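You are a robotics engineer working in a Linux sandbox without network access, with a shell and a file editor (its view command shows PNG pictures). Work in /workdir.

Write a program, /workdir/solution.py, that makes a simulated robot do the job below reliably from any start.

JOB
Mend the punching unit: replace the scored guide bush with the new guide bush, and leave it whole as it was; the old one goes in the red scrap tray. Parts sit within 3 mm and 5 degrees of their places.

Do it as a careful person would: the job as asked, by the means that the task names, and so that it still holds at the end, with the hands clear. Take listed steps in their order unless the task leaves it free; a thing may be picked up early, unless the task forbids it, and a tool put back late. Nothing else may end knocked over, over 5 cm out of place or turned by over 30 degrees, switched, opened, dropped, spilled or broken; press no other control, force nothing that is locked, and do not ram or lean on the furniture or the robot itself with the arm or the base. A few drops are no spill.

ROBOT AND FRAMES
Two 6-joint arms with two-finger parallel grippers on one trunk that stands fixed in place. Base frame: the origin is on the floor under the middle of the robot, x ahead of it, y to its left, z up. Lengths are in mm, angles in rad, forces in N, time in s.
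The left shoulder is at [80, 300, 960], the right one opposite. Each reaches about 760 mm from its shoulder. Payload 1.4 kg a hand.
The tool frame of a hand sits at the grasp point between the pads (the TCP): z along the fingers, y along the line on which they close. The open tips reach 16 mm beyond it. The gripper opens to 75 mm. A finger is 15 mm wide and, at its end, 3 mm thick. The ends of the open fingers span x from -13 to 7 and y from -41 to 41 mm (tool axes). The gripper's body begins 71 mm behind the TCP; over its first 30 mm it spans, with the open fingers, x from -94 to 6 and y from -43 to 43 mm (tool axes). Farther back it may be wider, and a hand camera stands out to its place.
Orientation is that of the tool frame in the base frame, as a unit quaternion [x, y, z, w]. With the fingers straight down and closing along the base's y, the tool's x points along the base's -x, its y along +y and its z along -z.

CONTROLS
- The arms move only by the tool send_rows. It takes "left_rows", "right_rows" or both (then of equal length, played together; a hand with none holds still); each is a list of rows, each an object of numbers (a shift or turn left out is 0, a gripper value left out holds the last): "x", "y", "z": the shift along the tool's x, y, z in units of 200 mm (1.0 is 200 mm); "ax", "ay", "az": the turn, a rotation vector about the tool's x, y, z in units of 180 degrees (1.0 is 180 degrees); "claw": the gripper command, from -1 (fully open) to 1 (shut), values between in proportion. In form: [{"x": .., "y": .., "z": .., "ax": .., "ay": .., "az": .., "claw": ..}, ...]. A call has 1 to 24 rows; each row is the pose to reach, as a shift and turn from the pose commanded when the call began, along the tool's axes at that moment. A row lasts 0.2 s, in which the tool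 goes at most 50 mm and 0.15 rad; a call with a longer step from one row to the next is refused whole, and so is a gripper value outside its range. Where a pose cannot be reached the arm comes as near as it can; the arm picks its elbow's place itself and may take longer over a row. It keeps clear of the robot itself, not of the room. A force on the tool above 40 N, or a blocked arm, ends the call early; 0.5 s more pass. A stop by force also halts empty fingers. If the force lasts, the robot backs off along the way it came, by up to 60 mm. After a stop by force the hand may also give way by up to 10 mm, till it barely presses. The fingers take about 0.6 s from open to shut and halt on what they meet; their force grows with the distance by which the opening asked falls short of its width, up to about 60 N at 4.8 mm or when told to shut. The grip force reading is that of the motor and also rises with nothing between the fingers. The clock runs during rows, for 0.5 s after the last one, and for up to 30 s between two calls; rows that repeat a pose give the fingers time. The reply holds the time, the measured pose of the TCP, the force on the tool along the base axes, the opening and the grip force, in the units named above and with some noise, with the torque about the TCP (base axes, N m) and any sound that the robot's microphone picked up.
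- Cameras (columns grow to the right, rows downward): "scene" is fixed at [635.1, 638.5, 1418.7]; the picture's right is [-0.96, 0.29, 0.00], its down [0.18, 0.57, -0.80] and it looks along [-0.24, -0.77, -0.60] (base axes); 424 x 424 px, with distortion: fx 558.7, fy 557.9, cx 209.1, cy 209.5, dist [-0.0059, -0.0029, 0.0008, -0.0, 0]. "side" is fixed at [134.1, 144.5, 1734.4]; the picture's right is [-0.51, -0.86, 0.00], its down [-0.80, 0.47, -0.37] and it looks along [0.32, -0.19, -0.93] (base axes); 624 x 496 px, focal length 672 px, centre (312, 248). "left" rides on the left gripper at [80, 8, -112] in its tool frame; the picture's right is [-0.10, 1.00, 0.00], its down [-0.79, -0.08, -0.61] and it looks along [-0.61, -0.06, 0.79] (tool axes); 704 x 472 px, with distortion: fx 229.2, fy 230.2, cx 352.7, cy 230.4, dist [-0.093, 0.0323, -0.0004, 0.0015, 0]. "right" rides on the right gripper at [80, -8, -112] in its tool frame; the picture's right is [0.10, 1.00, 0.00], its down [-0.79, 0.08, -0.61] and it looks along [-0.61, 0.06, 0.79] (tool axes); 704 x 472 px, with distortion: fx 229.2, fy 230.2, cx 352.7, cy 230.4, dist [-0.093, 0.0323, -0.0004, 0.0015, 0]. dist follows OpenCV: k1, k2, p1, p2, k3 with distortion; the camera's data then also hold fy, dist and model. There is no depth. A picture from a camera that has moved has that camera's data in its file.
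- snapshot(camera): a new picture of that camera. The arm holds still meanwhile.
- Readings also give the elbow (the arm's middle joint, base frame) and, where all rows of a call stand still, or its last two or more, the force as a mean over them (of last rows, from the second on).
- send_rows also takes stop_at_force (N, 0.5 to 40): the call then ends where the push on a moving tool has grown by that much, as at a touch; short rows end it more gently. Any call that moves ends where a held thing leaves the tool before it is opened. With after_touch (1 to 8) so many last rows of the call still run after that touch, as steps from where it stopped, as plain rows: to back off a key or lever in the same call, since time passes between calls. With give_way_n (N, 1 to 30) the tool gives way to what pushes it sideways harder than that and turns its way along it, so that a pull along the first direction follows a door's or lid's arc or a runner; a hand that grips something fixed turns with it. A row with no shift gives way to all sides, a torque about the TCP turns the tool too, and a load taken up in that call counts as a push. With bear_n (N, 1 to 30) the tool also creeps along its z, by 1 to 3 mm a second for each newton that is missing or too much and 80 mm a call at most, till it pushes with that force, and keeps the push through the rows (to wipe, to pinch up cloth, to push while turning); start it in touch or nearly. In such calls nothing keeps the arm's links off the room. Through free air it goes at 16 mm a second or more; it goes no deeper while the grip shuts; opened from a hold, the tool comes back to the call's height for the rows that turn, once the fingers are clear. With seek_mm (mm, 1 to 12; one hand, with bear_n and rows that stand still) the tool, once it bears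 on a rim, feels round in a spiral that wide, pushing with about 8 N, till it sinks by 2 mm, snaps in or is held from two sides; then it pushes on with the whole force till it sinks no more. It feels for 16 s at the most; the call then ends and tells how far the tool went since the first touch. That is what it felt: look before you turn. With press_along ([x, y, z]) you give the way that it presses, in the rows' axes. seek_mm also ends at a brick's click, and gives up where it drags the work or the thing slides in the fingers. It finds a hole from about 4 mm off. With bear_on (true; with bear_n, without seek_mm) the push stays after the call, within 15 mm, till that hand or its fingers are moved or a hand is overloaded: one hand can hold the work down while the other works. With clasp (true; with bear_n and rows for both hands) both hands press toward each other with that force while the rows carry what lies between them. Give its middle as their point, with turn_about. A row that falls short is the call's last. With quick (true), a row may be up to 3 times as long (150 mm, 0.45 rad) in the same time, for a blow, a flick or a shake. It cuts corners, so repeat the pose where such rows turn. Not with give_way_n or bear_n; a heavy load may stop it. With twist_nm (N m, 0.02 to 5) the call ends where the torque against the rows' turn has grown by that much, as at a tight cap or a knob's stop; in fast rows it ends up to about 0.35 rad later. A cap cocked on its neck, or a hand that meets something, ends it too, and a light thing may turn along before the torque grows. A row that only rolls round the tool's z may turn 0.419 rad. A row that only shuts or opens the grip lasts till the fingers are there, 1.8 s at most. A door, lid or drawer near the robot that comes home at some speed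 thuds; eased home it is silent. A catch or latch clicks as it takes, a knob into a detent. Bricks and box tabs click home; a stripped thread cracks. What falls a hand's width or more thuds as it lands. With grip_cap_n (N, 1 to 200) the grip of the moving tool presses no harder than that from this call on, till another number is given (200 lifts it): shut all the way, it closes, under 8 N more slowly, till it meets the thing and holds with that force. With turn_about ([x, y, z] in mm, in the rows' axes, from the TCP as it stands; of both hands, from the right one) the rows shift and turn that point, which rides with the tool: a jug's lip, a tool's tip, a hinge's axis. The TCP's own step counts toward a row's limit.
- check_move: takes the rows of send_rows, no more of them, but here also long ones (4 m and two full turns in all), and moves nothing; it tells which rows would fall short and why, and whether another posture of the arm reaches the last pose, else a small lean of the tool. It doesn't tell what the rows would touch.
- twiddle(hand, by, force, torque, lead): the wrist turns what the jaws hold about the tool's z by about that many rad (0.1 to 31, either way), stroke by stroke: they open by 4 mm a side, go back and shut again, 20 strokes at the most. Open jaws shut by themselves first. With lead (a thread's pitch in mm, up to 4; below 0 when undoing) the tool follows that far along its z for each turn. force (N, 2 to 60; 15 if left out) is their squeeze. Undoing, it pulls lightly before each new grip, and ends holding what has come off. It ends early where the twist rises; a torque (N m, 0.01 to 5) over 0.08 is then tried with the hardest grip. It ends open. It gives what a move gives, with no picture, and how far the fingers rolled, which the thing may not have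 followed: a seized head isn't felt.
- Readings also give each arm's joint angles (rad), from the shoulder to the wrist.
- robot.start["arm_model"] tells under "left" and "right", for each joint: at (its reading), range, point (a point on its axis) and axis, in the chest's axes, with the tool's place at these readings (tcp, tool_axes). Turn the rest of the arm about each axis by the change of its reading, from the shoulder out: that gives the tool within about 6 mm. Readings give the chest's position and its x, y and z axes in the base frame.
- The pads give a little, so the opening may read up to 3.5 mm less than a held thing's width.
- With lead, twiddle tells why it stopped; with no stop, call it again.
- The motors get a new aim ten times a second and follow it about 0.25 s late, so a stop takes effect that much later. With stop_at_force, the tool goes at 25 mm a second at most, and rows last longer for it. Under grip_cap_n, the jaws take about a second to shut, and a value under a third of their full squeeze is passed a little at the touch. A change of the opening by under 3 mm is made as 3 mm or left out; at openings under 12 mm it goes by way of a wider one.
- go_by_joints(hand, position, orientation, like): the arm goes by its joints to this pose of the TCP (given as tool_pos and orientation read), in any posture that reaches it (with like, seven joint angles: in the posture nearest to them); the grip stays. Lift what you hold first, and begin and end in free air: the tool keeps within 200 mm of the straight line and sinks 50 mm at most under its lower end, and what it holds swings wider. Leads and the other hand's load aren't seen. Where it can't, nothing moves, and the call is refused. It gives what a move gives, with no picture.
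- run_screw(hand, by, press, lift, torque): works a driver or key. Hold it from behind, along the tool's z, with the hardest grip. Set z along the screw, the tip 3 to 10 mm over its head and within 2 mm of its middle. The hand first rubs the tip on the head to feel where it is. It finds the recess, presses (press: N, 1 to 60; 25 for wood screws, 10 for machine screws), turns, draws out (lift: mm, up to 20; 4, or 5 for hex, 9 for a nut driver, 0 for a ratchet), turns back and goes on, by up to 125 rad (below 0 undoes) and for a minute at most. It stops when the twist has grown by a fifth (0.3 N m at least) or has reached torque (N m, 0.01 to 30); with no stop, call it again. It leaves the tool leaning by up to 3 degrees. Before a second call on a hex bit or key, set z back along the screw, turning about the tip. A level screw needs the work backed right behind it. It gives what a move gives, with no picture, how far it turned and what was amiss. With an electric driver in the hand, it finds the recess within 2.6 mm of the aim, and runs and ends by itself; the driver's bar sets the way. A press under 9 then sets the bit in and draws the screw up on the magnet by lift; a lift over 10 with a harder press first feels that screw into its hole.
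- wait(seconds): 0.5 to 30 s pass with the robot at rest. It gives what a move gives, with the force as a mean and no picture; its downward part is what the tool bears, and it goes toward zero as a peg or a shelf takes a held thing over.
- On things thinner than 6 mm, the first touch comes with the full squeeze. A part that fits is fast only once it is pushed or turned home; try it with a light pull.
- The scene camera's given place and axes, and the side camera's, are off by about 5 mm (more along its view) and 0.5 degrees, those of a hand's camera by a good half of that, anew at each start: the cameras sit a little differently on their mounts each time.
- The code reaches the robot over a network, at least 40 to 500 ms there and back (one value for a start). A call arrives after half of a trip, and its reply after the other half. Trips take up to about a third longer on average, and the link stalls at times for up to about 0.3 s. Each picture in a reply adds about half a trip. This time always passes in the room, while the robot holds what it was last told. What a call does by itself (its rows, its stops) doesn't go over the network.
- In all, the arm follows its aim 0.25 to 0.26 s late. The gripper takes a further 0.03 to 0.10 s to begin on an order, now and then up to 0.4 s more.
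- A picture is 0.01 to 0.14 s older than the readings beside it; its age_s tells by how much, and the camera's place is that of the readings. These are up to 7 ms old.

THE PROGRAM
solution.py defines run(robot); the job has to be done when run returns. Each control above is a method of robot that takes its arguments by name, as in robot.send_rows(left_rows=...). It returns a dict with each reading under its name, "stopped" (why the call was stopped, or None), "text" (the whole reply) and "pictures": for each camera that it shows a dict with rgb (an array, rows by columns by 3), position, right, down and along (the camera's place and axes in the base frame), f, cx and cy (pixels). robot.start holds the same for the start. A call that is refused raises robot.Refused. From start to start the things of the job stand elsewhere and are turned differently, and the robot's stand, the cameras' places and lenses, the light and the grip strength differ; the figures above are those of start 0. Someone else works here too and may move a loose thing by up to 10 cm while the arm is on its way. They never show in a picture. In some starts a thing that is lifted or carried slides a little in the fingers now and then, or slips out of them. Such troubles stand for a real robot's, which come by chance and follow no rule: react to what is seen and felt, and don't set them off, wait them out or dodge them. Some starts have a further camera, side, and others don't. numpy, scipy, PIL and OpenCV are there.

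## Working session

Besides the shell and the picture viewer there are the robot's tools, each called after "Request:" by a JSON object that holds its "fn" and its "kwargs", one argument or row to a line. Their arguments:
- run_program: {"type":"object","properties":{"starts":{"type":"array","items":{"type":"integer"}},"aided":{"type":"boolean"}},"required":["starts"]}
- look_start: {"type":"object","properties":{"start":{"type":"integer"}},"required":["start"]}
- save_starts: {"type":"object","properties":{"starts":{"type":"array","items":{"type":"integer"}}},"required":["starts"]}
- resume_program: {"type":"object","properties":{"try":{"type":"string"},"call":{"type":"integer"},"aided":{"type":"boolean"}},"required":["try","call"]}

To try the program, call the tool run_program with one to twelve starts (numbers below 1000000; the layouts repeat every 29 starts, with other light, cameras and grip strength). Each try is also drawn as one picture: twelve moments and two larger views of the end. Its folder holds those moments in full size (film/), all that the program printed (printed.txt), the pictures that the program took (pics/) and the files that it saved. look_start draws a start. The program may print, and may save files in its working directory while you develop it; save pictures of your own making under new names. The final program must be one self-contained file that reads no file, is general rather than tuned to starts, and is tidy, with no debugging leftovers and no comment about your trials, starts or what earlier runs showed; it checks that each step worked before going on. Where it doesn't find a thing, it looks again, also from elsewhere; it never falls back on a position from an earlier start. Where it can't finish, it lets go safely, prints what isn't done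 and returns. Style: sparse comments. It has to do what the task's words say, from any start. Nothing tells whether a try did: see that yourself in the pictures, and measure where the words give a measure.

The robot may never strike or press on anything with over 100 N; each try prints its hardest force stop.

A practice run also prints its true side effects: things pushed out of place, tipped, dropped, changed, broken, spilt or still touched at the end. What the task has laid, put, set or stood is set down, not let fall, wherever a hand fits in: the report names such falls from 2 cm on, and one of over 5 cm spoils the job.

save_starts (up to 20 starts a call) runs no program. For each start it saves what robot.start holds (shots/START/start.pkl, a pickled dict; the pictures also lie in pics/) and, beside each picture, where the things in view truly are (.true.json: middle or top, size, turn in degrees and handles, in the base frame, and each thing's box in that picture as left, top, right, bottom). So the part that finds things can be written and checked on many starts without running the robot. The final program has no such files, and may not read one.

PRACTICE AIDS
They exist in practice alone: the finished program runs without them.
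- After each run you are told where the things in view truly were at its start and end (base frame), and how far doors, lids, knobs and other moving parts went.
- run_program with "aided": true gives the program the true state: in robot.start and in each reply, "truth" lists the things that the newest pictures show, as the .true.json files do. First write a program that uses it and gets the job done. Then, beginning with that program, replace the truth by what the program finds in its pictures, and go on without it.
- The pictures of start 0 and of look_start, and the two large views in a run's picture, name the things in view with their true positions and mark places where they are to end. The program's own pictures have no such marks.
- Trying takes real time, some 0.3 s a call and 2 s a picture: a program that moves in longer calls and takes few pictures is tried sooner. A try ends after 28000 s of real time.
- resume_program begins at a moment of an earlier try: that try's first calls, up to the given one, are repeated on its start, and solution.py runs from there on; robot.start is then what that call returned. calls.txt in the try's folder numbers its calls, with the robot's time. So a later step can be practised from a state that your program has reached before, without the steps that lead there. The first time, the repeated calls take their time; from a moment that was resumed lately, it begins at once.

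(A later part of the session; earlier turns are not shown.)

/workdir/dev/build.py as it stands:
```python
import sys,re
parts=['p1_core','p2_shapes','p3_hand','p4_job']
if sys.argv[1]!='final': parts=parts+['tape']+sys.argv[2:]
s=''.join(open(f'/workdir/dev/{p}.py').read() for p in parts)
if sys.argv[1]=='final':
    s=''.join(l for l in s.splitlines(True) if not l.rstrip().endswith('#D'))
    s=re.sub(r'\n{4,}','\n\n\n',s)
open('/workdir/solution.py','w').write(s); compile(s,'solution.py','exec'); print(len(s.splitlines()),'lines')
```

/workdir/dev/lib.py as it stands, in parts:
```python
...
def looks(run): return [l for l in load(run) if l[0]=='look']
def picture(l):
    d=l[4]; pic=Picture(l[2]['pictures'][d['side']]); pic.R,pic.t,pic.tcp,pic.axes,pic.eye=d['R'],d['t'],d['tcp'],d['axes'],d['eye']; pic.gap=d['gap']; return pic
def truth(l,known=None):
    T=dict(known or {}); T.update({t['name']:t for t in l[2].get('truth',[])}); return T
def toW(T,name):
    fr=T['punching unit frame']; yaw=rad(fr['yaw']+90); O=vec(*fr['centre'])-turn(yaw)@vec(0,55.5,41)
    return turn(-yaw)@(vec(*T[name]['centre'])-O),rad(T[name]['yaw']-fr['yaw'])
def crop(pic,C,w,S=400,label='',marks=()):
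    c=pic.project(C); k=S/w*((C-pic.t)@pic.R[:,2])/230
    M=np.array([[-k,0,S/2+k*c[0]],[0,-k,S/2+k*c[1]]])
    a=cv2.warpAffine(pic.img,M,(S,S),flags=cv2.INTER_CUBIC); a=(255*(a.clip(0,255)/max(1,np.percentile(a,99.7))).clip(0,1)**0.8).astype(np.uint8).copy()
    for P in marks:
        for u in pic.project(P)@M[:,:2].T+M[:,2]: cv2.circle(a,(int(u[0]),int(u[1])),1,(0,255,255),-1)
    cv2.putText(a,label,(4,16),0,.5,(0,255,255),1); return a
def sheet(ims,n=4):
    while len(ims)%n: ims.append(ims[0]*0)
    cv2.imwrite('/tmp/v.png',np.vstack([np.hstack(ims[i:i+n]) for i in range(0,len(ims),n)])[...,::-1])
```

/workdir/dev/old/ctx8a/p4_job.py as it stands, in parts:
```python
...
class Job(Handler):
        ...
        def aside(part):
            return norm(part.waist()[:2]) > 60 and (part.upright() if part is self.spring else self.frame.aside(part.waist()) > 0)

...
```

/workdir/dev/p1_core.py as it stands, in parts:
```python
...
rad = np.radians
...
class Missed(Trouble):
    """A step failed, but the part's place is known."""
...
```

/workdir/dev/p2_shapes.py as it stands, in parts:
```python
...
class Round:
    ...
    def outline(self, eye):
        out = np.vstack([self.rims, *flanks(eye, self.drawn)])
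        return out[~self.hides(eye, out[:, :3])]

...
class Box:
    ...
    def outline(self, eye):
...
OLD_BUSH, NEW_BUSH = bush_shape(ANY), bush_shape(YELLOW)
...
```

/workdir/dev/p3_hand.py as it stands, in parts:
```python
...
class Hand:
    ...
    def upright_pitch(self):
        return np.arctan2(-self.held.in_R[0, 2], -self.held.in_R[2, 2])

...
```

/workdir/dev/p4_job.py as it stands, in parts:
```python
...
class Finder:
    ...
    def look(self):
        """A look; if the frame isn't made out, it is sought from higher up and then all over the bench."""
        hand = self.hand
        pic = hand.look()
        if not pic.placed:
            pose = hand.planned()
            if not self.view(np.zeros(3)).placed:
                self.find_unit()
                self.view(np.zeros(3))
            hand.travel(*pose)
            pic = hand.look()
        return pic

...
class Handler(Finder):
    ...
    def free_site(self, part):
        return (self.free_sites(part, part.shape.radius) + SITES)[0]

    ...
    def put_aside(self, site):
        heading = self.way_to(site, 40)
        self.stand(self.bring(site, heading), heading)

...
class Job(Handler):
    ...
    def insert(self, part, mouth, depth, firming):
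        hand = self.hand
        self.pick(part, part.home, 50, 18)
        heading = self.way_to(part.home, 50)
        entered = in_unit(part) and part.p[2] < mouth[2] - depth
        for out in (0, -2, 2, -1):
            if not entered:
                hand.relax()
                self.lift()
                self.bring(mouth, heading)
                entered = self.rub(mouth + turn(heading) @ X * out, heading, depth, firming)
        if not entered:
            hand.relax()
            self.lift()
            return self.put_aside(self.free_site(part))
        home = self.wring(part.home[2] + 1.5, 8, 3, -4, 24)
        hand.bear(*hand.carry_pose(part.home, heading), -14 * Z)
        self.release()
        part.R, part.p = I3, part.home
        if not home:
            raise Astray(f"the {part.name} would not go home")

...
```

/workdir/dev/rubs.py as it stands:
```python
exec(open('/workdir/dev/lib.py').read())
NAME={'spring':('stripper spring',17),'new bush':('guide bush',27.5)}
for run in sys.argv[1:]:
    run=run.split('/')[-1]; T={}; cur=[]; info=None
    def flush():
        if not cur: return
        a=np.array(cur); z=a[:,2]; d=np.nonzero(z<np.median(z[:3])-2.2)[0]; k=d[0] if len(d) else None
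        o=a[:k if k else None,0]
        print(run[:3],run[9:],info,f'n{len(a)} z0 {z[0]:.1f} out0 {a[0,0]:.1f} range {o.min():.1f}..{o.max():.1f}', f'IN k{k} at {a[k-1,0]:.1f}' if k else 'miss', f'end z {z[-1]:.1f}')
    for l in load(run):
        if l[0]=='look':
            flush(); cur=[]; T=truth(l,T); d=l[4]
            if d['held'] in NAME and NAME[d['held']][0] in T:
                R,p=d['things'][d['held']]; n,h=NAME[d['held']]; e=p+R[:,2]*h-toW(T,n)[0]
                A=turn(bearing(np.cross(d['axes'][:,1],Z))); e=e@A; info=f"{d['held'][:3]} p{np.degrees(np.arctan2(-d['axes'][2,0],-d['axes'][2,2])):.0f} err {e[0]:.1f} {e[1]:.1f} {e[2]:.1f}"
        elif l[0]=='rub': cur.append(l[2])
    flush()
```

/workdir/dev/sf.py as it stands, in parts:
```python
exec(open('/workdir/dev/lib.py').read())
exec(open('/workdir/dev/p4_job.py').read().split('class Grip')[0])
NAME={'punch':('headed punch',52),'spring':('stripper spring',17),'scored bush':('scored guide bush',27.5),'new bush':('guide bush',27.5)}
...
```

View /tmp/v.png

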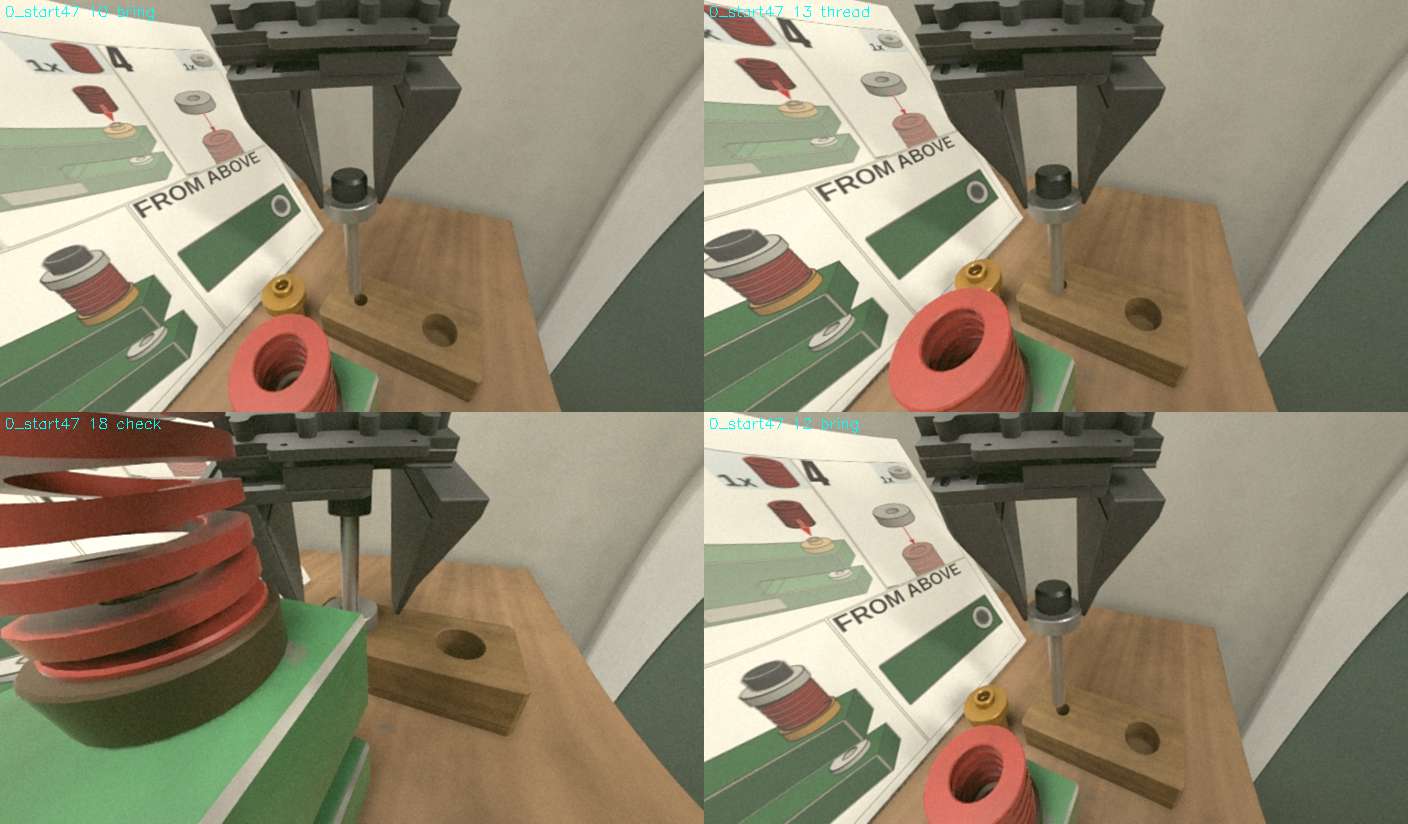

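```bash
cd /workdir; python3 - <<'EOF'
s=open('dev/p4_job.py').read()
s=s.replace('''        """A look; if the frame isn't made out, it is sought from higher up and then all over the bench."""
        hand = self.hand
        pic = hand.look()
        if not pic.placed:''','''        """A look; if the frame should be in sight and isn't, it is sought from higher up and then all over the bench."""
        hand = self.hand
        pic = hand.look()
        if not pic.placed and self.frame.aside(pic.tcp) < 25:''')
s=s.replace('''        for out in (0, -2, 2, -1):
''','''        # A steep grip gets one try; then the part is put aside, where it can be gripped better.
        for out in (0, -2, 2, -1) if hand.upright_pitch() < rad(31) else (0,):
''')
s=s.replace('''            return self.put_aside(self.free_site(part))
''','''            self.put_aside(self.free_site(part))
            raise Missed(f"the {part.name} would not go in")
''')
open('dev/p4_job.py','w').write(s)
EOF
python3 dev/build.py dev; cat dev/lay.py | head -20; python3 dev/lay.py 2>&1 | cut -c1-150 | head -32
```

```text
1627 lines
import sys,pickle,json,os
exec(open('/workdir/dev/p1_core.py').read())
np.set_printoptions(precision=0,suppress=True,linewidth=190)
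def truth(s):
    T={}
    for c in ('scene','side','left','right'):
        f=f'/workdir/shots/{s}/pics/000_{c}.true.json'
        if os.path.exists(f):
            for t in json.load(open(f))['things']: T[t['name']]=t
    return T
if __name__=='__main__':
  for s in range(40):
    T=truth(s); st=pickle.load(open(f'/workdir/shots/{s}/start.pkl','rb'))
    fr=T['punching unit frame']; yaw=rad(fr['yaw']+90); O=vec(*fr['centre'])-turn(yaw)@vec(0,55.5,41)
    def W(n):
        if n not in T: return '-'
        t=T[n]; return f"{(turn(-yaw)@(vec(*t['centre'])-O))[:2]}y{t['yaw']-fr['yaw']:.0f}"
    print(s,O,fr['yaw'],'blk',W('tool block'),'new',W('guide bush'),'tray',W('scrap tray'),'L',vec(*st['left_tool_pos']),'R',vec(*st['right_tool_pos']),'side' in st['pictures'])
0 [ 483. -122.  740.] -90.0 blk [-20. -94.]y0 new [-68. -38.]y73 tray [-10. 222.]y0 L [ 306.  301. 1021.] R [ 322. -228. 1021.] True
1 [ 483. -122.  740.] -90.0 blk [-20. -94.]y0 new [   6. -172.]y-67 tray [-10. 222.]y0 L [ 265.   77. 1021.] R [ 287. -174. 1021.] True
2 [ 483. -172.  740.] -90.0 blk [-20. -94.]y0 new [ -54. -184.]y81 tray - L [ 307.  297. 1022.] R [ 317. -234. 1021.] True
3 [ 483. -122.  740.] -90.0 blk [-20. -94.]y0 new [ 66. -88.]y170 tray [-10. 222.]y0 L [ 264.   80. 1022.] R [ 289. -169. 1022.] True
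4 [ 483. -122.  740.] -90.0 blk [   8. -124.]y13 new [ -66. -130.]y61 tray [-10. 222.]y0 L [ 307.  302. 1019.] R [ 283. -176. 1021.] True
5 [ 483. -122.  740.] -90.0 blk [-20. -94.]y0 new [-62. -12.]y91 tray [-10. 222.]y0 L [ 263.   81. 1021.] R [ 323. -227. 1021.] True
6 [ 483. -122.  740.] -90.0 blk [-20. -94.]y0 new [  19. -178.]y-3 tray [-10. 222.]y0 L [ 264.   77. 1022.] R [ 276. -187. 1021.] True
7 [ 483. -122.  740.] -90.0 blk [-20. -94.]y0 new [-80.  -8.]y202 tray [-10. 222.]y0 L [ 267.   51. 1022.] R [ 285. -180. 1021.] True
8 [ 483. -122.  740.] -90.0 blk [-20. -94.]y0 new [-69. -32.]y-71 tray [-10. 222.]y0 L [ 306.  302. 1021.] R [ 274. -190. 1021.] True
9 [ 362. -463.  740.] -135.0 blk [-20. -93.]y0 new [-75.  23.]y16 tray - L [ 309.  297. 1021.] R [ 157. -540. 1021.] True
10 [ 483. -122.  740.] -90.0 blk [-20. -94.]y0 new [  53. -178.]y120 tray [-10. 222.]y0 L [ 266.   73. 1022.] R [ 300. -257. 1021.] True
11 [ 483. -122.  740.] -90.0 blk [-20. -94.]y0 new [-76.  -4.]y237 tray [-10. 222.]y0 L [ 269.   61. 1022.] R [ 282. -177. 1020.] True
12 [ 483. -122.  740.] -90.0 blk [-20. -94.]y0 new [ -41. -170.]y-18 tray [-10. 222.]y0 L [ 307.  297. 1021.] R [ 304. -251. 1021.] True
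13 [ 483. -122.  740.] -90.0 blk [-20. -94.]y0 new [ -23. -176.]y221 tray [-10. 222.]y0 L [ 265.   72. 1022.] R [ 316. -238. 1021.] True
14 [ 483. -122.  740.] -90.0 blk [-20. -94.]y0 new [ -14. -192.]y79 tray [-10. 222.]y0 L [ 269.   63. 1022.] R [ 281. -186. 1020.] True
15 [ 483. -122.  740.] -90.0 blk [-20. -94.]y0 new [ -63. -190.]y108 tray [-10. 222.]y0 L [ 268.   63. 1022.] R [ 311. -244. 1022.] True
16 [ 483. -172.  740.] -90.0 blk [ -12. -122.]y-4 new [ -88. -142.]y181 tray [-10. 222.]y0 L [ 306.  301. 1020.] R [ 300. -256. 1021.] True
17 [ 483. -122.  740.] -90.0 blk [-20. -94.]y0 new [ 83. -74.]y-88 tray [-10. 222.]y0 L [ 269.   60. 1022.] R [ 285. -175. 1022.] True
18 [534. 220. 740.] -45.0 blk - new [ 70. -63.]y37 tray [-10. 222.]y0 L [ 322.  318. 1022.] R [ 390. -225.  886.] True
19 [ 483. -122.  740.] -90.0 blk [-20. -94.]y0 new [  34. -182.]y191 tray [-10. 222.]y0 L [ 307.  301. 1022.] R [ 302. -253. 1021.] True
20 [ 483. -122.  740.] -90.0 blk [-20. -94.]y0 new [ -61. -176.]y268 tray [-10. 222.]y0 L [ 270.   55. 1021.] R [ 303. -253. 1021.] True
21 [ 483. -122.  740.] -90.0 blk [-20. -94.]y0 new [ -24. -180.]y-27 tray [-10. 222.]y0 L [ 267.   65. 1022.] R [ 320. -229. 1021.] True
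22 [ 483. -172.  740.] -90.0 blk [-20. -94.]y0 new [ -89. -186.]y244 tray [-10. 222.]y0 L [ 302.  300. 1020.] R [ 294. -264. 1021.] True
23 [ 483. -122.  740.] -90.0 blk [-20. -94.]y0 new [-79. -36.]y264 tray [-10. 222.]y0 L [ 261.   78. 1022.] R [ 291. -162. 1022.] True
24 [ 483. -122.  740.] -90.0 blk [-20. -94.]y0 new [ -44. -204.]y104 tray [-10. 222.]y0 L [ 307.  300. 1022.] R [ 315. -238. 1021.] True
25 [ 483. -122.  740.] -90.0 blk [  10. -128.]y-6 new [ -66. -128.]y249 tray [-10. 222.]y0 L [ 306.  301. 1020.] R [ 319. -233. 1021.] True
26 [ 483. -122.  740.] -90.0 blk [-20. -94.]y0 new [-68.  -8.]y131 tray [-10. 222.]y0 L [ 307.  296. 1022.] R [ 276. -189. 1021.] True
27 [463. 220. 740.] -45.0 blk [-20. -93.]y0 new [ 70. -20.]y-18 tray [-10. 222.]y0 L [ 253.  304. 1020.] R [ 302. -246.  883.] True
28 [ 483. -122.  740.] -90.0 blk [-20. -94.]y0 new [-120.  -16.]y177 tray [-10. 222.]y0 L [ 309.  300. 1024.] R [ 301. -155. 1025.] True
29 [ 483. -122.  740.] -90.0 blk [-20. -94.]y0 new [-68. -38.]y73 tray [-10. 222.]y0 L [ 306.  301. 1020.] R [ 280. -185. 1021.] True
30 [ 483. -122.  740.] -90.0 blk [-20. -94.]y0 new [   6. -172.]y-67 tray [-10. 222.]y0 L [ 306.  299. 1020.] R [ 283. -182. 1020.] True
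31 [ 483. -172.  740.] -90.0 blk [-20. -94.]y0 new [ -54. -184.]y81 tray [-10. 222.]y0 L [ 307.  302. 1021.] R [ 272. -284. 1020.] True
```

Request:
{"fn": "run_program", "kwargs": {
  "starts": [61,75,68,62,80,86],
  "aided": true
}}

```text
start 61: the program ran to its end; ended at 406 s after 298 calls; force stops 0; side effects: none; picture: runs/031_start61/film.png
truly, at the start (base frame, mm): guide bush middle [549.0, -209.0, 767.0], turned 80.0 degrees; stripper spring middle [483.0, -122.0, 849.0], turned -90.0 degrees; spring collar middle [483.0, -122.0, 871.0], turned -90.0 degrees; headed punch middle [483.0, -122.0, 838.0], turned -90.0 degrees; scored guide bush middle [483.0, -122.0, 811.0], turned -90.0 degrees; red scrap tray top [473.0, 100.0, 744.0], turned -90.0 degrees; blue plug gauge middle [425.0, 297.0, 773.0], turned -90.0 degrees; green plug gauge middle [449.0, 253.0, 773.0], turned -90.0 degrees; white plug gauge middle [473.0, 297.0, 773.0], turned -90.0 degrees; red plug gauge middle [497.0, 253.0, 773.0], turned -90.0 degrees; gauge block middle [473.0, 275.0, 751.0], turned -90.0 degrees; tool block middle [463.0, -215.0, 755.0], turned -90.0 degrees; punching unit frame middle [483.0, -66.0, 781.0], turned -90.0 degrees; yellow plug gauge middle [521.0, 297.0, 773.0], turned -90.0 degrees; stamped bracket middle [417.0, 470.0, 751.0], turned -90.0 degrees; scrap tray middle [473.0, 100.0, 754.0], turned -90.0 degrees
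truly, at the end (base frame, mm): guide bush middle [483.0, -122.0, 811.0], turned 123.0 degrees; stripper spring middle [482.0, -122.0, 849.0], turned -88.0 degrees; spring collar middle [482.0, -123.0, 871.0], turned -87.0 degrees; headed punch middle [482.0, -123.0, 838.0], turned -91.0 degrees; scored guide bush middle [448.0, 86.0, 771.0], turned -64.0 degrees; red scrap tray top [473.0, 100.0, 744.0], turned -90.0 degrees; tool block middle [463.0, -215.0, 755.0], turned -90.0 degrees; blue plug gauge middle [425.0, 297.0, 773.0], turned -90.0 degrees; punching unit frame middle [483.0, -67.0, 781.0], turned -90.0 degrees; green plug gauge middle [449.0, 253.0, 773.0], turned -90.0 degrees; white plug gauge middle [473.0, 297.0, 773.0], turned -90.0 degrees; red plug gauge middle [497.0, 253.0, 773.0], turned -90.0 degrees; gauge block middle [473.0, 275.0, 751.0], turned -90.0 degrees; yellow plug gauge middle [521.0, 297.0, 773.0], turned -90.0 degrees; stamped bracket middle [417.0, 470.0, 751.0], turned -90.0 degrees; scrap tray middle [473.0, 100.0, 754.0], turned -90.0 degrees

start 75: the program ran to its end; ended at 450 s after 284 calls; force stops 0; side effects: none; picture: runs/031_start75/film.png
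truly, at the start (base frame, mm): guide bush middle [566.0, -196.0, 767.0], turned -178.0 degrees; stripper spring middle [483.0, -122.0, 849.0], turned -90.0 degrees; spring collar middle [483.0, -122.0, 871.0], turned -90.0 degrees; headed punch middle [483.0, -122.0, 838.0], turned -90.0 degrees; scored guide bush middle [483.0, -122.0, 811.0], turned -90.0 degrees; red scrap tray top [473.0, 100.0, 744.0], turned -90.0 degrees; tool block middle [463.0, -215.0, 755.0], turned -90.0 degrees; scrap tray middle [473.0, 100.0, 754.0], turned -90.0 degrees; punching unit frame middle [483.0, -66.0, 781.0], turned -90.0 degrees; green plug gauge middle [449.0, 253.0, 773.0], turned -90.0 degrees; blue plug gauge middle [425.0, 297.0, 773.0], turned -90.0 degrees; red plug gauge middle [497.0, 253.0, 773.0], turned -90.0 degrees; white plug gauge middle [473.0, 297.0, 773.0], turned -90.0 degrees; gauge block middle [473.0, 275.0, 751.0], turned -90.0 degrees; yellow plug gauge middle [521.0, 297.0, 773.0], turned -90.0 degrees
truly, at the end (base frame, mm): guide bush middle [482.0, -123.0, 811.0], turned -139.0 degrees; stripper spring middle [482.0, -123.0, 850.0], turned -87.0 degrees; spring collar middle [481.0, -122.0, 872.0], turned -87.0 degrees; headed punch middle [482.0, -122.0, 839.0], turned -84.0 degrees; scored guide bush middle [439.0, 77.0, 771.0], turned -67.0 degrees; red scrap tray top [473.0, 100.0, 744.0], turned -90.0 degrees; tool block middle [463.0, -215.0, 755.0], turned -90.0 degrees; blue plug gauge middle [425.0, 297.0, 773.0], turned -90.0 degrees; punching unit frame middle [483.0, -67.0, 781.0], turned -90.0 degrees; green plug gauge middle [449.0, 253.0, 773.0], turned -90.0 degrees; white plug gauge middle [473.0, 297.0, 773.0],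 turned -90.0 degrees; red plug gauge middle [497.0, 253.0, 773.0], turned -90.0 degrees; gauge block middle [473.0, 275.0, 751.0], turned -90.0 degrees; yellow plug gauge middle [521.0, 297.0, 773.0], turned -90.0 degrees; stamped bracket middle [417.0, 470.0, 751.0], turned -90.0 degrees; scrap tray middle [473.0, 100.0, 754.0], turned -90.0 degrees

start 68: the program ran to its end; ended at 565 s after 309 calls; force stops 0; side effects: none; picture: runs/031_start68/film.png
truly, at the start (base frame, mm): guide bush middle [536.0, -300.0, 767.0], turned 30.0 degrees; stripper spring middle [483.0, -122.0, 849.0], turned -90.0 degrees; spring collar middle [483.0, -122.0, 871.0], turned -90.0 degrees; headed punch middle [483.0, -122.0, 838.0], turned -90.0 degrees; scored guide bush middle [483.0, -122.0, 811.0], turned -90.0 degrees; red scrap tray top [473.0, 100.0, 744.0], turned -90.0 degrees; blue plug gauge middle [425.0, 297.0, 773.0], turned -90.0 degrees; green plug gauge middle [449.0, 253.0, 773.0], turned -90.0 degrees; white plug gauge middle [473.0, 297.0, 773.0], turned -90.0 degrees; red plug gauge middle [497.0, 253.0, 773.0], turned -90.0 degrees; gauge block middle [473.0, 275.0, 751.0], turned -90.0 degrees; tool block middle [463.0, -215.0, 755.0], turned -90.0 degrees; yellow plug gauge middle [521.0, 297.0, 773.0], turned -90.0 degrees; punching unit frame middle [483.0, -66.0, 781.0], turned -90.0 degrees; stamped bracket middle [417.0, 470.0, 751.0], turned -90.0 degrees; scrap tray middle [473.0, 100.0, 754.0], turned -90.0 degrees
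truly, at the end (base frame, mm): guide bush middle [441.0, -374.0, 756.0], turned 14.0 degrees; stripper spring middle [482.0, -18.0, 839.0], turned -78.0 degrees; spring collar middle [495.0, -214.0, 775.0], turned -101.0 degrees; headed punch middle [495.0, -213.0, 798.0], turned -102.0 degrees; scored guide bush middle [445.0, 81.0, 771.0], turned -67.0 degrees; red scrap tray top [473.0, 100.0, 744.0], turned -90.0 degrees; tool block middle [463.0, -215.0, 755.0], turned -90.0 degrees; punching unit frame middle [483.0, -66.0, 781.0], turned -90.0 degrees; blue plug gauge middle [425.0, 297.0, 773.0], turned -90.0 degrees; green plug gauge middle [449.0, 253.0, 773.0], turned -90.0 degrees; white plug gauge middle [473.0, 297.0, 773.0], turned -90.0 degrees; red plug gauge middle [497.0, 253.0, 773.0], turned -90.0 degrees; gauge block middle [473.0, 275.0, 751.0], turned -90.0 degrees; yellow plug gauge middle [521.0, 297.0, 773.0], turned -90.0 degrees; stamped bracket middle [417.0, 470.0, 751.0], turned -90.0 degrees; scrap tray middle [473.0, 100.0, 754.0], turned -90.0 degrees
Trouble: the new bush could not be put in its place
Not done: fit the new bush; put back the spring; put back the punch and its collar

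start 62: the program ran to its end; ended at 456 s after 342 calls; force stops 0; side effects: none; picture: runs/031_start62/film.png
truly, at the start (base frame, mm): guide bush middle [417.0, -252.0, 767.0], turned -29.0 degrees; stripper spring middle [483.0, -122.0, 849.0], turned -90.0 degrees; spring collar middle [483.0, -122.0, 871.0], turned -90.0 degrees; headed punch middle [483.0, -122.0, 838.0], turned -90.0 degrees; scored guide bush middle [483.0, -122.0, 811.0], turned -90.0 degrees; red scrap tray top [473.0, 100.0, 744.0], turned -90.0 degrees; blue plug gauge middle [425.0, 297.0, 773.0], turned -90.0 degrees; green plug gauge middle [449.0, 253.0, 773.0], turned -90.0 degrees; white plug gauge middle [473.0, 297.0, 773.0], turned -90.0 degrees; red plug gauge middle [497.0, 253.0, 773.0], turned -90.0 degrees; gauge block middle [473.0, 275.0, 751.0], turned -90.0 degrees; tool block middle [491.0, -246.0, 755.0], turned -77.0 degrees; yellow plug gauge middle [521.0, 297.0, 773.0], turned -90.0 degrees; stamped bracket middle [417.0, 470.0, 751.0], turned -90.0 degrees; punching unit frame middle [483.0, -66.0, 781.0], turned -90.0 degrees; scrap tray middle [473.0, 100.0, 754.0], turned -90.0 degrees
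truly, at the end (base frame, mm): guide bush middle [483.0, -122.0, 811.0], turned -23.0 degrees; stripper spring middle [482.0, -123.0, 849.0], turned -88.0 degrees; spring collar middle [482.0, -123.0, 871.0], turned -90.0 degrees; headed punch middle [483.0, -123.0, 839.0], turned -88.0 degrees; scored guide bush middle [445.0, 82.0, 771.0], turned -61.0 degrees; red scrap tray top [473.0, 100.0, 744.0], turned -90.0 degrees; blue plug gauge middle [425.0, 297.0, 773.0], turned -90.0 degrees; punching unit frame middle [483.0, -67.0, 781.0], turned -90.0 degrees; tool block middle [491.0, -246.0, 755.0], turned -77.0 degrees; green plug gauge middle [449.0, 253.0, 773.0], turned -90.0 degrees; white plug gauge middle [473.0, 297.0, 773.0], turned -90.0 degrees; red plug gauge middle [497.0, 253.0, 773.0], turned -90.0 degrees; gauge block middle [473.0, 275.0, 751.0], turned -90.0 degrees; yellow plug gauge middle [521.0, 297.0, 773.0], turned -90.0 degrees; stamped bracket middle [417.0, 470.0, 751.0], turned -90.0 degrees; leaflet middle [678.0, -111.0, 873.0], turned -91.0 degrees

start 80: the program ran to its end; ended at 435 s after 294 calls; force stops 0; side effects: none; picture: runs/031_start80/film.png
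truly, at the start (base frame, mm): guide bush middle [394.0, -358.0, 767.0], turned 154.0 degrees; stripper spring middle [483.0, -172.0, 849.0], turned -90.0 degrees; spring collar middle [483.0, -172.0, 871.0], turned -90.0 degrees; headed punch middle [483.0, -172.0, 838.0], turned -90.0 degrees; scored guide bush middle [483.0, -172.0, 811.0], turned -90.0 degrees; red scrap tray top [473.0, 50.0, 744.0], turned -90.0 degrees; blue plug gauge middle [425.0, 247.0, 773.0], turned -90.0 degrees; green plug gauge middle [449.0, 203.0, 773.0], turned -90.0 degrees; white plug gauge middle [473.0, 247.0, 773.0], turned -90.0 degrees; tool block middle [463.0, -265.0, 755.0], turned -90.0 degrees; stamped bracket middle [417.0, 420.0, 751.0], turned -90.0 degrees; red plug gauge middle [497.0, 203.0, 773.0], turned -90.0 degrees; gauge block middle [473.0, 225.0, 751.0], turned -90.0 degrees; yellow plug gauge middle [521.0, 247.0, 773.0], turned -90.0 degrees; punching unit frame middle [483.0, -116.0, 781.0], turned -90.0 degrees; scrap tray middle [473.0, 50.0, 754.0], turned -90.0 degrees
truly, at the end (base frame, mm): guide bush middle [483.0, -172.0, 812.0], turned 179.0 degrees; stripper spring middle [483.0, -173.0, 849.0], turned -90.0 degrees; spring collar middle [482.0, -173.0, 871.0], turned -89.0 degrees; headed punch middle [483.0, -172.0, 838.0], turned -94.0 degrees; scored guide bush middle [442.0, 29.0, 771.0], turned -65.0 degrees; red scrap tray top [473.0, 50.0, 744.0], turned -90.0 degrees; punching unit frame middle [483.0, -116.0, 781.0], turned -90.0 degrees; tool block middle [463.0, -265.0, 755.0], turned -90.0 degrees; blue plug gauge middle [425.0, 247.0, 773.0], turned -90.0 degrees; green plug gauge middle [449.0, 203.0, 773.0], turned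 -90.0 degrees; white plug gauge middle [473.0, 247.0, 773.0], turned -90.0 degrees; stamped bracket middle [417.0, 420.0, 751.0], turned -90.0 degrees; red plug gauge middle [497.0, 203.0, 773.0], turned -90.0 degrees; gauge block middle [473.0, 225.0, 751.0], turned -90.0 degrees; yellow plug gauge middle [521.0, 247.0, 773.0], turned -90.0 degrees; leaflet middle [696.0, -172.0, 873.0], turned -90.0 degrees

start 86: the program ran to its end; ended at 420 s after 285 calls; force stops 0; side effects: none; picture: runs/031_start86/film.png
truly, at the start (base frame, mm): guide bush middle [363.0, -137.0, 767.0], turned 87.0 degrees; stripper spring middle [483.0, -122.0, 849.0], turned -90.0 degrees; spring collar middle [483.0, -122.0, 871.0], turned -90.0 degrees; headed punch middle [483.0, -122.0, 838.0], turned -90.0 degrees; scored guide bush middle [483.0, -122.0, 811.0], turned -90.0 degrees; red scrap tray top [473.0, 100.0, 744.0], turned -90.0 degrees; tool block middle [463.0, -215.0, 755.0], turned -90.0 degrees; punching unit frame middle [483.0, -66.0, 781.0], turned -90.0 degrees; scrap tray middle [473.0, 100.0, 754.0], turned -90.0 degrees; green plug gauge middle [449.0, 253.0, 773.0], turned -90.0 degrees; blue plug gauge middle [425.0, 297.0, 773.0], turned -90.0 degrees; red plug gauge middle [497.0, 253.0, 773.0], turned -90.0 degrees; white plug gauge middle [473.0, 297.0, 773.0], turned -90.0 degrees; gauge block middle [473.0, 275.0, 751.0], turned -90.0 degrees; yellow plug gauge middle [521.0, 297.0, 773.0], turned -90.0 degrees; leaflet middle [674.0, -21.0, 873.0], turned -94.0 degrees
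truly, at the end (base frame, mm): guide bush middle [483.0, -122.0, 812.0], turned 80.0 degrees; stripper spring middle [483.0, -123.0, 849.0], turned -86.0 degrees; spring collar middle [482.0, -122.0, 871.0], turned -89.0 degrees; headed punch middle [483.0, -122.0, 838.0], turned -89.0 degrees; scored guide bush middle [436.0, 79.0, 771.0], turned -61.0 degrees; red scrap tray top [473.0, 100.0, 744.0], turned -90.0 degrees; blue plug gauge middle [425.0, 297.0, 773.0], turned -90.0 degrees; tool block middle [463.0, -215.0, 755.0], turned -90.0 degrees; punching unit frame middle [483.0, -66.0, 781.0], turned -90.0 degrees; green plug gauge middle [449.0, 253.0, 773.0], turned -90.0 degrees; white plug gauge middle [473.0, 297.0, 773.0], turned -90.0 degrees; red plug gauge middle [497.0, 253.0, 773.0], turned -90.0 degrees; gauge block middle [473.0, 275.0, 751.0], turned -90.0 degrees; yellow plug gauge middle [521.0, 297.0, 773.0], turned -90.0 degrees; stamped bracket middle [417.0, 470.0, 751.0], turned -90.0 degrees; scrap tray middle [473.0, 100.0, 754.0], turned -90.0 degrees
```

```bash
cd /workdir; python3 dev/sum.py runs/031*; python3 dev/rubs.py runs/031* | cut -c1-100
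```

```text
== 031_start61 
  33 unplaced bring 0.50
  34 unplaced release 0.26
  35 unplaced check 0.33
== 031_start62 
== 031_start68 Trouble: the new bush could not be put in its place | Not done: fit the new bush; put back the spring; put back the punch and its collar | 
  STOP stopped in row 15 (right hand): the held thing left the tool; the comm
 41 c153 drop new bush (-74 -152 55)
  45 any 0 1.01 0.85 other 62 0.47 0.36
  found new bush (-59 -159 27) t0 err (1 2 0) T 0
 46 c164 the new bush is not where it was
  49 any 80 0.94 0.69 other 73 0.43 0.33
  found new bush (-42 -245 19) t79 err (0 7 3) T 81
  turn 39 at 43 sw/pitch -74 -27 -> (-80 0 0) 0 52
  STOP stopped in row 16 (right hand): the arm was blocked; the commanded pos
  STOP stopped in row 5 (right hand): the arm was blocked; the commanded pose
 49 c174 the arm was stopped on its way
  turn 36 at 43 sw/pitch -74 -21 -> (-80 120 0) -30 58
  STOP stopped in row 9 (right hand): the arm was blocked (forearm on somethi
  STOP stopped in row 7 (right hand): the arm was blocked (forearm on somethi
 49 c178 the arm was stopped on its way
  turn 44 at 43 sw/pitch -74 -27 -> (-80 0 0) -30 52
  STOP stopped in row 7 (right hand): the arm was blocked (forearm on somethi
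  STOP stopped in row 7 (right hand): the arm was blocked (forearm on somethi
 49 c182 the arm was stopped on its way
  turn 50 at 43 sw/pitch -74 -33 -> (-80 120 0) 15 46
  STOP stopped in row 7 (right hand): the arm was blocked; the commanded pose
  STOP stopped in row 6 (right hand): the arm was blocked (forearm on somethi
 49 c186 the arm was stopped on its way
  turn 49 at 43 sw/pitch -74 -15 -> (-80 120 0) -15 56
  STOP stopped in row 6 (right hand): the arm was blocked; the commanded pose
  STOP stopped in row 4 (right hand): the arm was blocked; the commanded pose
 49 c190 the arm was stopped on its way
  turn 54 at 43 sw/pitch -74 3 -> (0 55 82) 30 74
  50 unplaced grasp 0.06
  51 unplaced close_in 0.52
  52 unplaced close_in 0.17
  53 unplaced close_in 0.29
  54 unplaced close_in 0.36
  55 unplaced close_in 0.48
  56 unplaced close_in 0.25
  57 unplaced close_in 0.18
  58 unplaced close_in 0.28
  59 unplaced close_in 0.34
  60 unplaced close_in 0.30
 60 c247 the fingers did not get round the new bush
  turn 43 at 43 sw/pitch -74 -27 -> (-80 0 0) -15 52
  STOP stopped in row 7 (right hand): the arm was blocked (hand on something 
  STOP stopped in row 6 (right hand): the arm was blocked; the commanded pose
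  STOP stopped in row 6 (right hand): the arm was blocked; the commanded pose
  STOP stopped in row 4 (right hand): the arm was blocked (forearm on somethi
 60 c252 the arm was stopped on its way
  turn 69 at 43 sw/pitch -74 3 -> (0 55 82) 30 74
  61 unplaced grasp 0.08
  62 unplaced close_in 0.28
  STOP stopped in row 2 (right hand): the arm was blocked (hand on something 
  63 unplaced close_in 0.31
  64 unplaced close_in 0.39
  65 unplaced close_in 0.18
  66 unplaced close_in 0.29
  67 unplaced close_in 0.19
  68 unplaced close_in 0.19
  69 unplaced close_in 0.48
  70 unplaced close_in 0.15
  71 unplaced close_in 0.35
 71 c307 the fingers did not get round the new bush
== 031_start75 
== 031_start80 
== 031_start86 
031 61 new p10 err -0.3 -0.3 -0.5 n15 z0 -1.8 out0 -3.3 range -3.3..0.8 IN k12 at 0.8 end z -9.1
031 61 spr p19 err -0.3 -0.3 -0.3 n6 z0 -0.6 out0 -0.7 range -1.4..-0.5 IN k4 at -1.4 end z -4.3
031 62 new p18 err -0.9 1.0 0.9 n44 z0 -1.7 out0 -1.8 range -2.2..-1.6 IN k4 at -1.6 end z -5.4
031 62 spr p18 err -0.1 0.2 0.1 n23 z0 -0.3 out0 -0.6 range -1.7..-0.2 IN k12 at -1.7 end z -4.1
031 75 new p13 err 0.7 -0.2 -1.2 n20 z0 -2.4 out0 -3.8 range -3.8..3.1 IN k17 at 1.2 end z -10.4
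031 75 spr p19 err -0.1 0.9 0.0 n5 z0 -3.0 out0 -1.3 range -2.2..-1.2 miss end z -4.1
031 80 new p18 err -0.9 -0.6 -0.1 n15 z0 -2.7 out0 -1.6 range -1.6..0.2 IN k13 at -0.0 end z -7.4
031 80 spr p19 err -0.2 1.0 0.0 n3 z0 -0.4 out0 -0.9 range -1.0..-0.9 IN k2 at -1.0 end z -6.9
031 86 new p18 err 1.0 0.2 -1.6 n15 z0 -2.6 out0 -1.7 range -1.7..1.3 IN k13 at 1.3 end z -7.6
031 86 spr p18 err -0.5 0.4 -0.2 n3 z0 -0.2 out0 -0.3 range -1.5..-0.3 IN k2 at -1.5 end z -5.8
```

View /workdir/runs/031_start68/film.png

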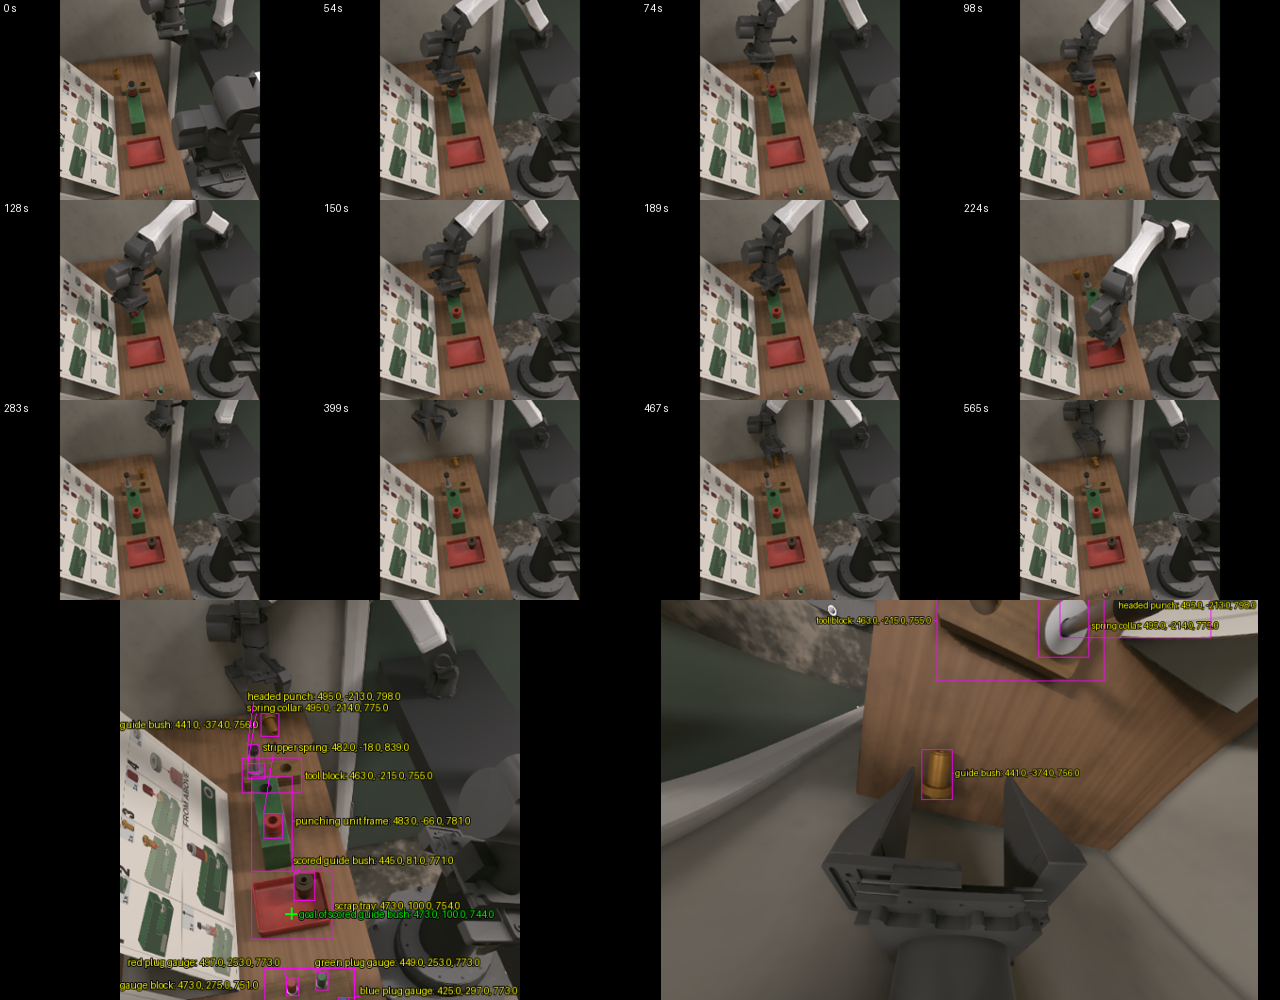

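```bash
cd /workdir; python3 dev/show.py 031_start68 40 52 s | cut -c1-170 | head -42
```

```text
40 c148 grasp 0.86/70 tcp(48.9 -176.4 57.9) g35.0 
      c149 n2 t259 tcp(49.5 -175.6 59.3) lag(-0.2 3.3 -0.4) F(2.0 0.3 0.5) Mz0.05 g35.0  
      c150 n5 t261 tcp(43.8 -175.6 65.8) lag(-9.2 1.6 -20.0) F(-1.1 0.0 -3.9) Mz0.03 g35.0  
41 c151 lift 0.90/94 tcp(43.2 -176.7 63.3) g35.0 part(44.2 -176.6 5.3) tilt(1.3 -0.1) err(-1.2 1.9 -0.2) T1 held 0.74 114 (0.9 0.5 -0.1) (0.5 -0.5 -0.0)
      c152 n1 t263 tcp(40.8 -176.9 75.1) lag(-8.6 2.3 -18.6) F(-0.4 -0.3 -4.3) Mz0.05 g35.0  
      c153 n24 t267 tcp(-76.8 -152.9 113.0) lag(-21.6 -56.0 -40.7) F(-0.4 -0.8 0.5) Mz-0.01 g0.0 stopped in row 15 (right hand): the held thing left the tool; the command
   drop new bush (-73.8 -151.7 55.0)
   astray the new bush slipped out of the fingers
      c154 n5 t269 tcp(-73.6 -153.3 152.8) lag(-2.3 -0.5 -7.0) F(0.4 0.7 -1.3) Mz-0.03 g0.0  
      c155 n6 t271 tcp(-111.0 -156.0 193.8) lag(-0.8 -0.4 -6.0) F(-0.1 -0.6 -1.8) Mz-0.06 g0.0  
42 c156 views 0.94/309 tcp(-108.3 -159.5 194.7) g0.0 
      c157 n12 t274 tcp(-97.9 -121.9 189.5) lag(-1.0 -0.7 0.6) F(-1.0 -0.6 -1.6) Mz0.03 g0.0  
43 c158 views 0.93/189 tcp(-100.3 -123.6 191.5) g0.0 
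      c159 n23 t280 tcp(-92.6 -186.2 189.9) lag(-0.8 0.8 0.8) F(-2.0 1.2 -1.8) Mz-0.01 g0.0  
44 c160 views 1.00/14 tcp(-92.1 -187.0 190.0) g0.0 
      c161 n7 t283 tcp(-167.8 -205.1 192.2) lag(0.3 3.0 0.5) F(2.3 0.4 0.9) Mz0.07 g0.0  
45 c162 views 0.93/210 tcp(-165.8 -201.4 195.8) g0.0 any 0 1.0 0.84 (-59.1 -158.6 27.2) 0|any 0 1.01 0.85 (-59.0 -158.6 27.2) 0|any 2 0.9 0.85 (-59.6 -158.8 27.3) 0|any 1
   found new bush (-59.1 -158.5 -0.3) (0.0 0.0 1.0) 43.35
   plan new bush (20.5 3.4 18.0)
      c163 n10 t316 tcp(-62.7 -159.8 91.2) lag(-0.8 -0.3 2.1) F(-2.9 0.2 0.0) Mz0.05 g57.5  
46 c164 grasp 0.93/304 tcp(-63.5 -162.1 86.1) g57.5 seek 0.1 0.08 15 (-48.0 -157.9 -0.3)|seek 0.06 0.04 7 (-71.3 -158.0 -0.3)
   astray the new bush is not where it was
      c165 n7 t319 tcp(-100.1 -160.1 191.6) lag(-2.6 1.4 -6.0) F(0.0 -0.1 -1.5) Mz0.05 g57.5  
47 c166 views 0.95/312 tcp(-98.6 -160.7 189.8) g57.5 
      c167 n12 t323 tcp(-83.0 -127.1 188.7) lag(-0.7 0.8 1.3) F(-3.4 -1.7 -1.0) Mz0.05 g57.5  
48 c168 views 0.94/168 tcp(-85.7 -128.1 190.4) g57.5 
      c169 n23 t329 tcp(-80.2 -194.2 189.1) lag(-1.2 -0.1 1.1) F(-2.4 -0.2 -0.9) Mz-0.06 g57.5  
49 c170 views 0.90/223 tcp(-74.8 -185.1 187.7) g57.5 any 80 0.99 0.54 (-41.2 -247.6 16.1) 0|any 80 0.99 0.54 (-41.2 -247.6 16.1) 0|any 80 0.99 0.54 (-41.1 -247.6 16.0) 0|
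   found new bush (-46.3 -218.7 14.4) (0.2 -1.0 0.2) 43.35
   turn new bush 39 43.35 35.4 -74 -27 (-80.0 0.0 0.0) 0 52
      c171 n24 t358 tcp(-57.2 -222.1 110.2) lag(-12.2 30.9 13.1) F(1.1 -0.8 -0.1) Mz-0.02 g51.3 stopped in row 16 (right hand): the arm was blocked; the commanded pose is
      c172 n5 t360 tcp(-58.3 -221.6 147.5) lag(-3.1 1.4 -11.1) F(-0.6 0.5 -2.3) Mz0.01 g51.3  
      c173 n15 t362 tcp(-48.6 -212.5 138.9) lag(-7.0 51.8 54.9) F(-1.1 0.4 -0.3) Mz0.0 g51.3 stopped in row 5 (right hand): the arm was blocked; the commanded pose is now
      c174 n5 t364 tcp(-49.9 -212.1 176.1) lag(-2.9 1.5 -12.8) F(0.9 0.7 -2.0) Mz-0.01 g51.3  
   astray the arm was stopped on its way
   turn new bush 36 43.35 35.4 -74 -21 (-80.0 120.0 0.0) -30 58
      c175 n13 t367 tcp(-13.6 -195.3 132.1) lag(27.8 69.3 50.9) F(-4.4 3.4 -0.1) Mz-0.05 g51.3 stopped in row 9 (right hand): the arm was blocked (forearm on something ou
      c176 n5 t369 tcp(-18.9 -193.7 169.6) lag(-7.8 3.2 -14.6) F(-3.2 2.8 -3.0) Mz-0.02 g51.3  
      c177 n10 t371 tcp(8.4 -194.6 129.0) lag(49.1 70.6 53.7) F(-0.2 1.4 0.1) Mz0.02 g51.3 stopped in row 7 (right hand): the arm was blocked (forearm on something outsid
      c178 n6 t373 tcp(4.6 -193.2 165.7) lag(-9.1 3.9 -17.8) F(0.4 0.7 -1.9) Mz0.02 g51.3  
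   astray the arm was stopped on its way
   turn new bush 44 43.35 35.4 -74 -27 (-80.0 0.0 0.0) -30 52
```

```bash
cd /workdir; python3 dev/show.py 031_start68 49 57 s | tail -22 | cut -c1-150; python3 - <<'EOF'
exec(open('/workdir/dev/lib.py').read())
L=looks('031_start68'); T={}
for l in L[:50]: T=truth(l,T)
print(toW(T,'guide bush'))
ims=[]
for k in (50,51,52,54):
    l=L[k]; pic=picture(l); R,p=l[4]['things']['new bush']; e=NEW_BUSH.outline((pic.t-p)@R)[::2,:3]@R.T+p
    ims.append(crop(pic,p+27*R[:,2],130,330,str(k),[e]))
sheet(ims,4)
EOF
```

```text
53 c205 close_in 0.29/23 tcp(-42.6 -222.4 33.1) g51.0 seek 0.64 0.67 127 (-41.0 -220.9 14.4)
      c206 n2 t429 tcp(-43.8 -223.6 31.5) lag(-2.1 59.8 10.6) F(-5.5 16.1 2.2) Mz-0.5 g51.3  
      c207 n1 t430 tcp(-42.3 -224.1 31.2) lag(-4.4 60.6 10.4) F(-1.0 16.2 6.9) Mz-0.19 g51.0  
      c208 n1 t431 tcp(-41.4 -224.0 31.3) lag(-9.2 63.0 8.3) F(-0.7 15.5 1.8) Mz-0.51 g51.3  
      c209 n1 t432 tcp(-41.3 -224.0 31.2) lag(-12.9 64.5 6.8) F(-6.3 17.1 1.7) Mz-0.47 g51.3  
      c210 n1 t433 tcp(-41.0 -224.4 31.0) lag(-13.0 64.3 7.4) F(-6.7 16.2 0.7) Mz-0.55 g51.3  
      c211 n1 t434 tcp(-41.0 -224.5 30.8) lag(-13.3 64.3 7.9) F(-8.1 17.3 2.0) Mz-0.62 g51.3  
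      c212 n1 t435 tcp(-41.0 -224.4 30.8) lag(-13.5 64.5 9.0) F(-7.0 17.4 2.0) Mz-0.59 g51.3  
      c213 n1 t436 tcp(-41.0 -224.5 30.6) lag(-13.5 64.4 10.3) F(-6.3 17.2 4.1) Mz-0.58 g51.3  
54 c214 close_in 0.36/40 tcp(-40.5 -223.5 31.0) g51.3 seek 0.65 0.64 121 (-40.0 -219.7 14.4)
      c215 n5 t439 tcp(-41.5 -223.6 33.8) lag(-22.0 64.7 -20.6) F(-2.2 15.0 -7.7) Mz-0.15 g51.0  
55 c216 close_in 0.48/32 tcp(-41.5 -222.9 34.4) g51.0 seek 0.65 0.8 150 (-39.5 -221.7 14.4)
      c217 n2 t442 tcp(-41.5 -224.4 32.7) lag(-25.0 69.6 -11.3) F(-6.4 16.9 -3.9) Mz-0.38 g51.3  
      c218 n1 t442 tcp(-41.4 -224.2 33.0) lag(-25.5 69.3 -10.9) F(-3.2 13.0 -4.0) Mz-0.48 g51.3  
      c219 n1 t443 tcp(-41.4 -224.3 32.9) lag(-24.3 68.8 -9.7) F(-3.2 14.9 -3.8) Mz-0.55 g51.3  
      c220 n1 t444 tcp(-41.3 -224.6 33.0) lag(-22.9 67.9 -7.6) F(1.9 13.4 -3.1) Mz-0.56 g51.3  
      c221 n1 t446 tcp(-41.5 -224.4 32.6) lag(-22.0 67.7 -6.1) F(-1.7 14.9 -1.0) Mz-0.58 g51.3  
      c222 n1 t446 tcp(-41.5 -224.5 32.5) lag(-20.7 67.1 -3.8) F(-1.4 14.9 -0.3) Mz-0.61 g51.3  
      c223 n1 t448 tcp(-41.5 -224.4 32.4) lag(-20.8 67.2 -2.4) F(0.6 15.7 0.3) Mz-0.56 g51.3  
      c224 n1 t449 tcp(-41.5 -224.5 32.2) lag(-19.8 66.8 -0.5) F(0.9 15.6 2.9) Mz-0.56 g51.3  
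56 c225 close_in 0.25/26 tcp(-41.1 -223.7 33.0) g51.3 seek 0.65 0.72 135 (-39.6 -221.2 14.4)
      c226 n5 t452 tcp(-41.5 -223.5 35.2) lag(-24.9 67.4 -30.9) F(0.4 13.8 -9.5) Mz-0.36 g51.3  
(array([ -42. , -252.5,   16. ]), np.float64(1.8151424220741028))
```

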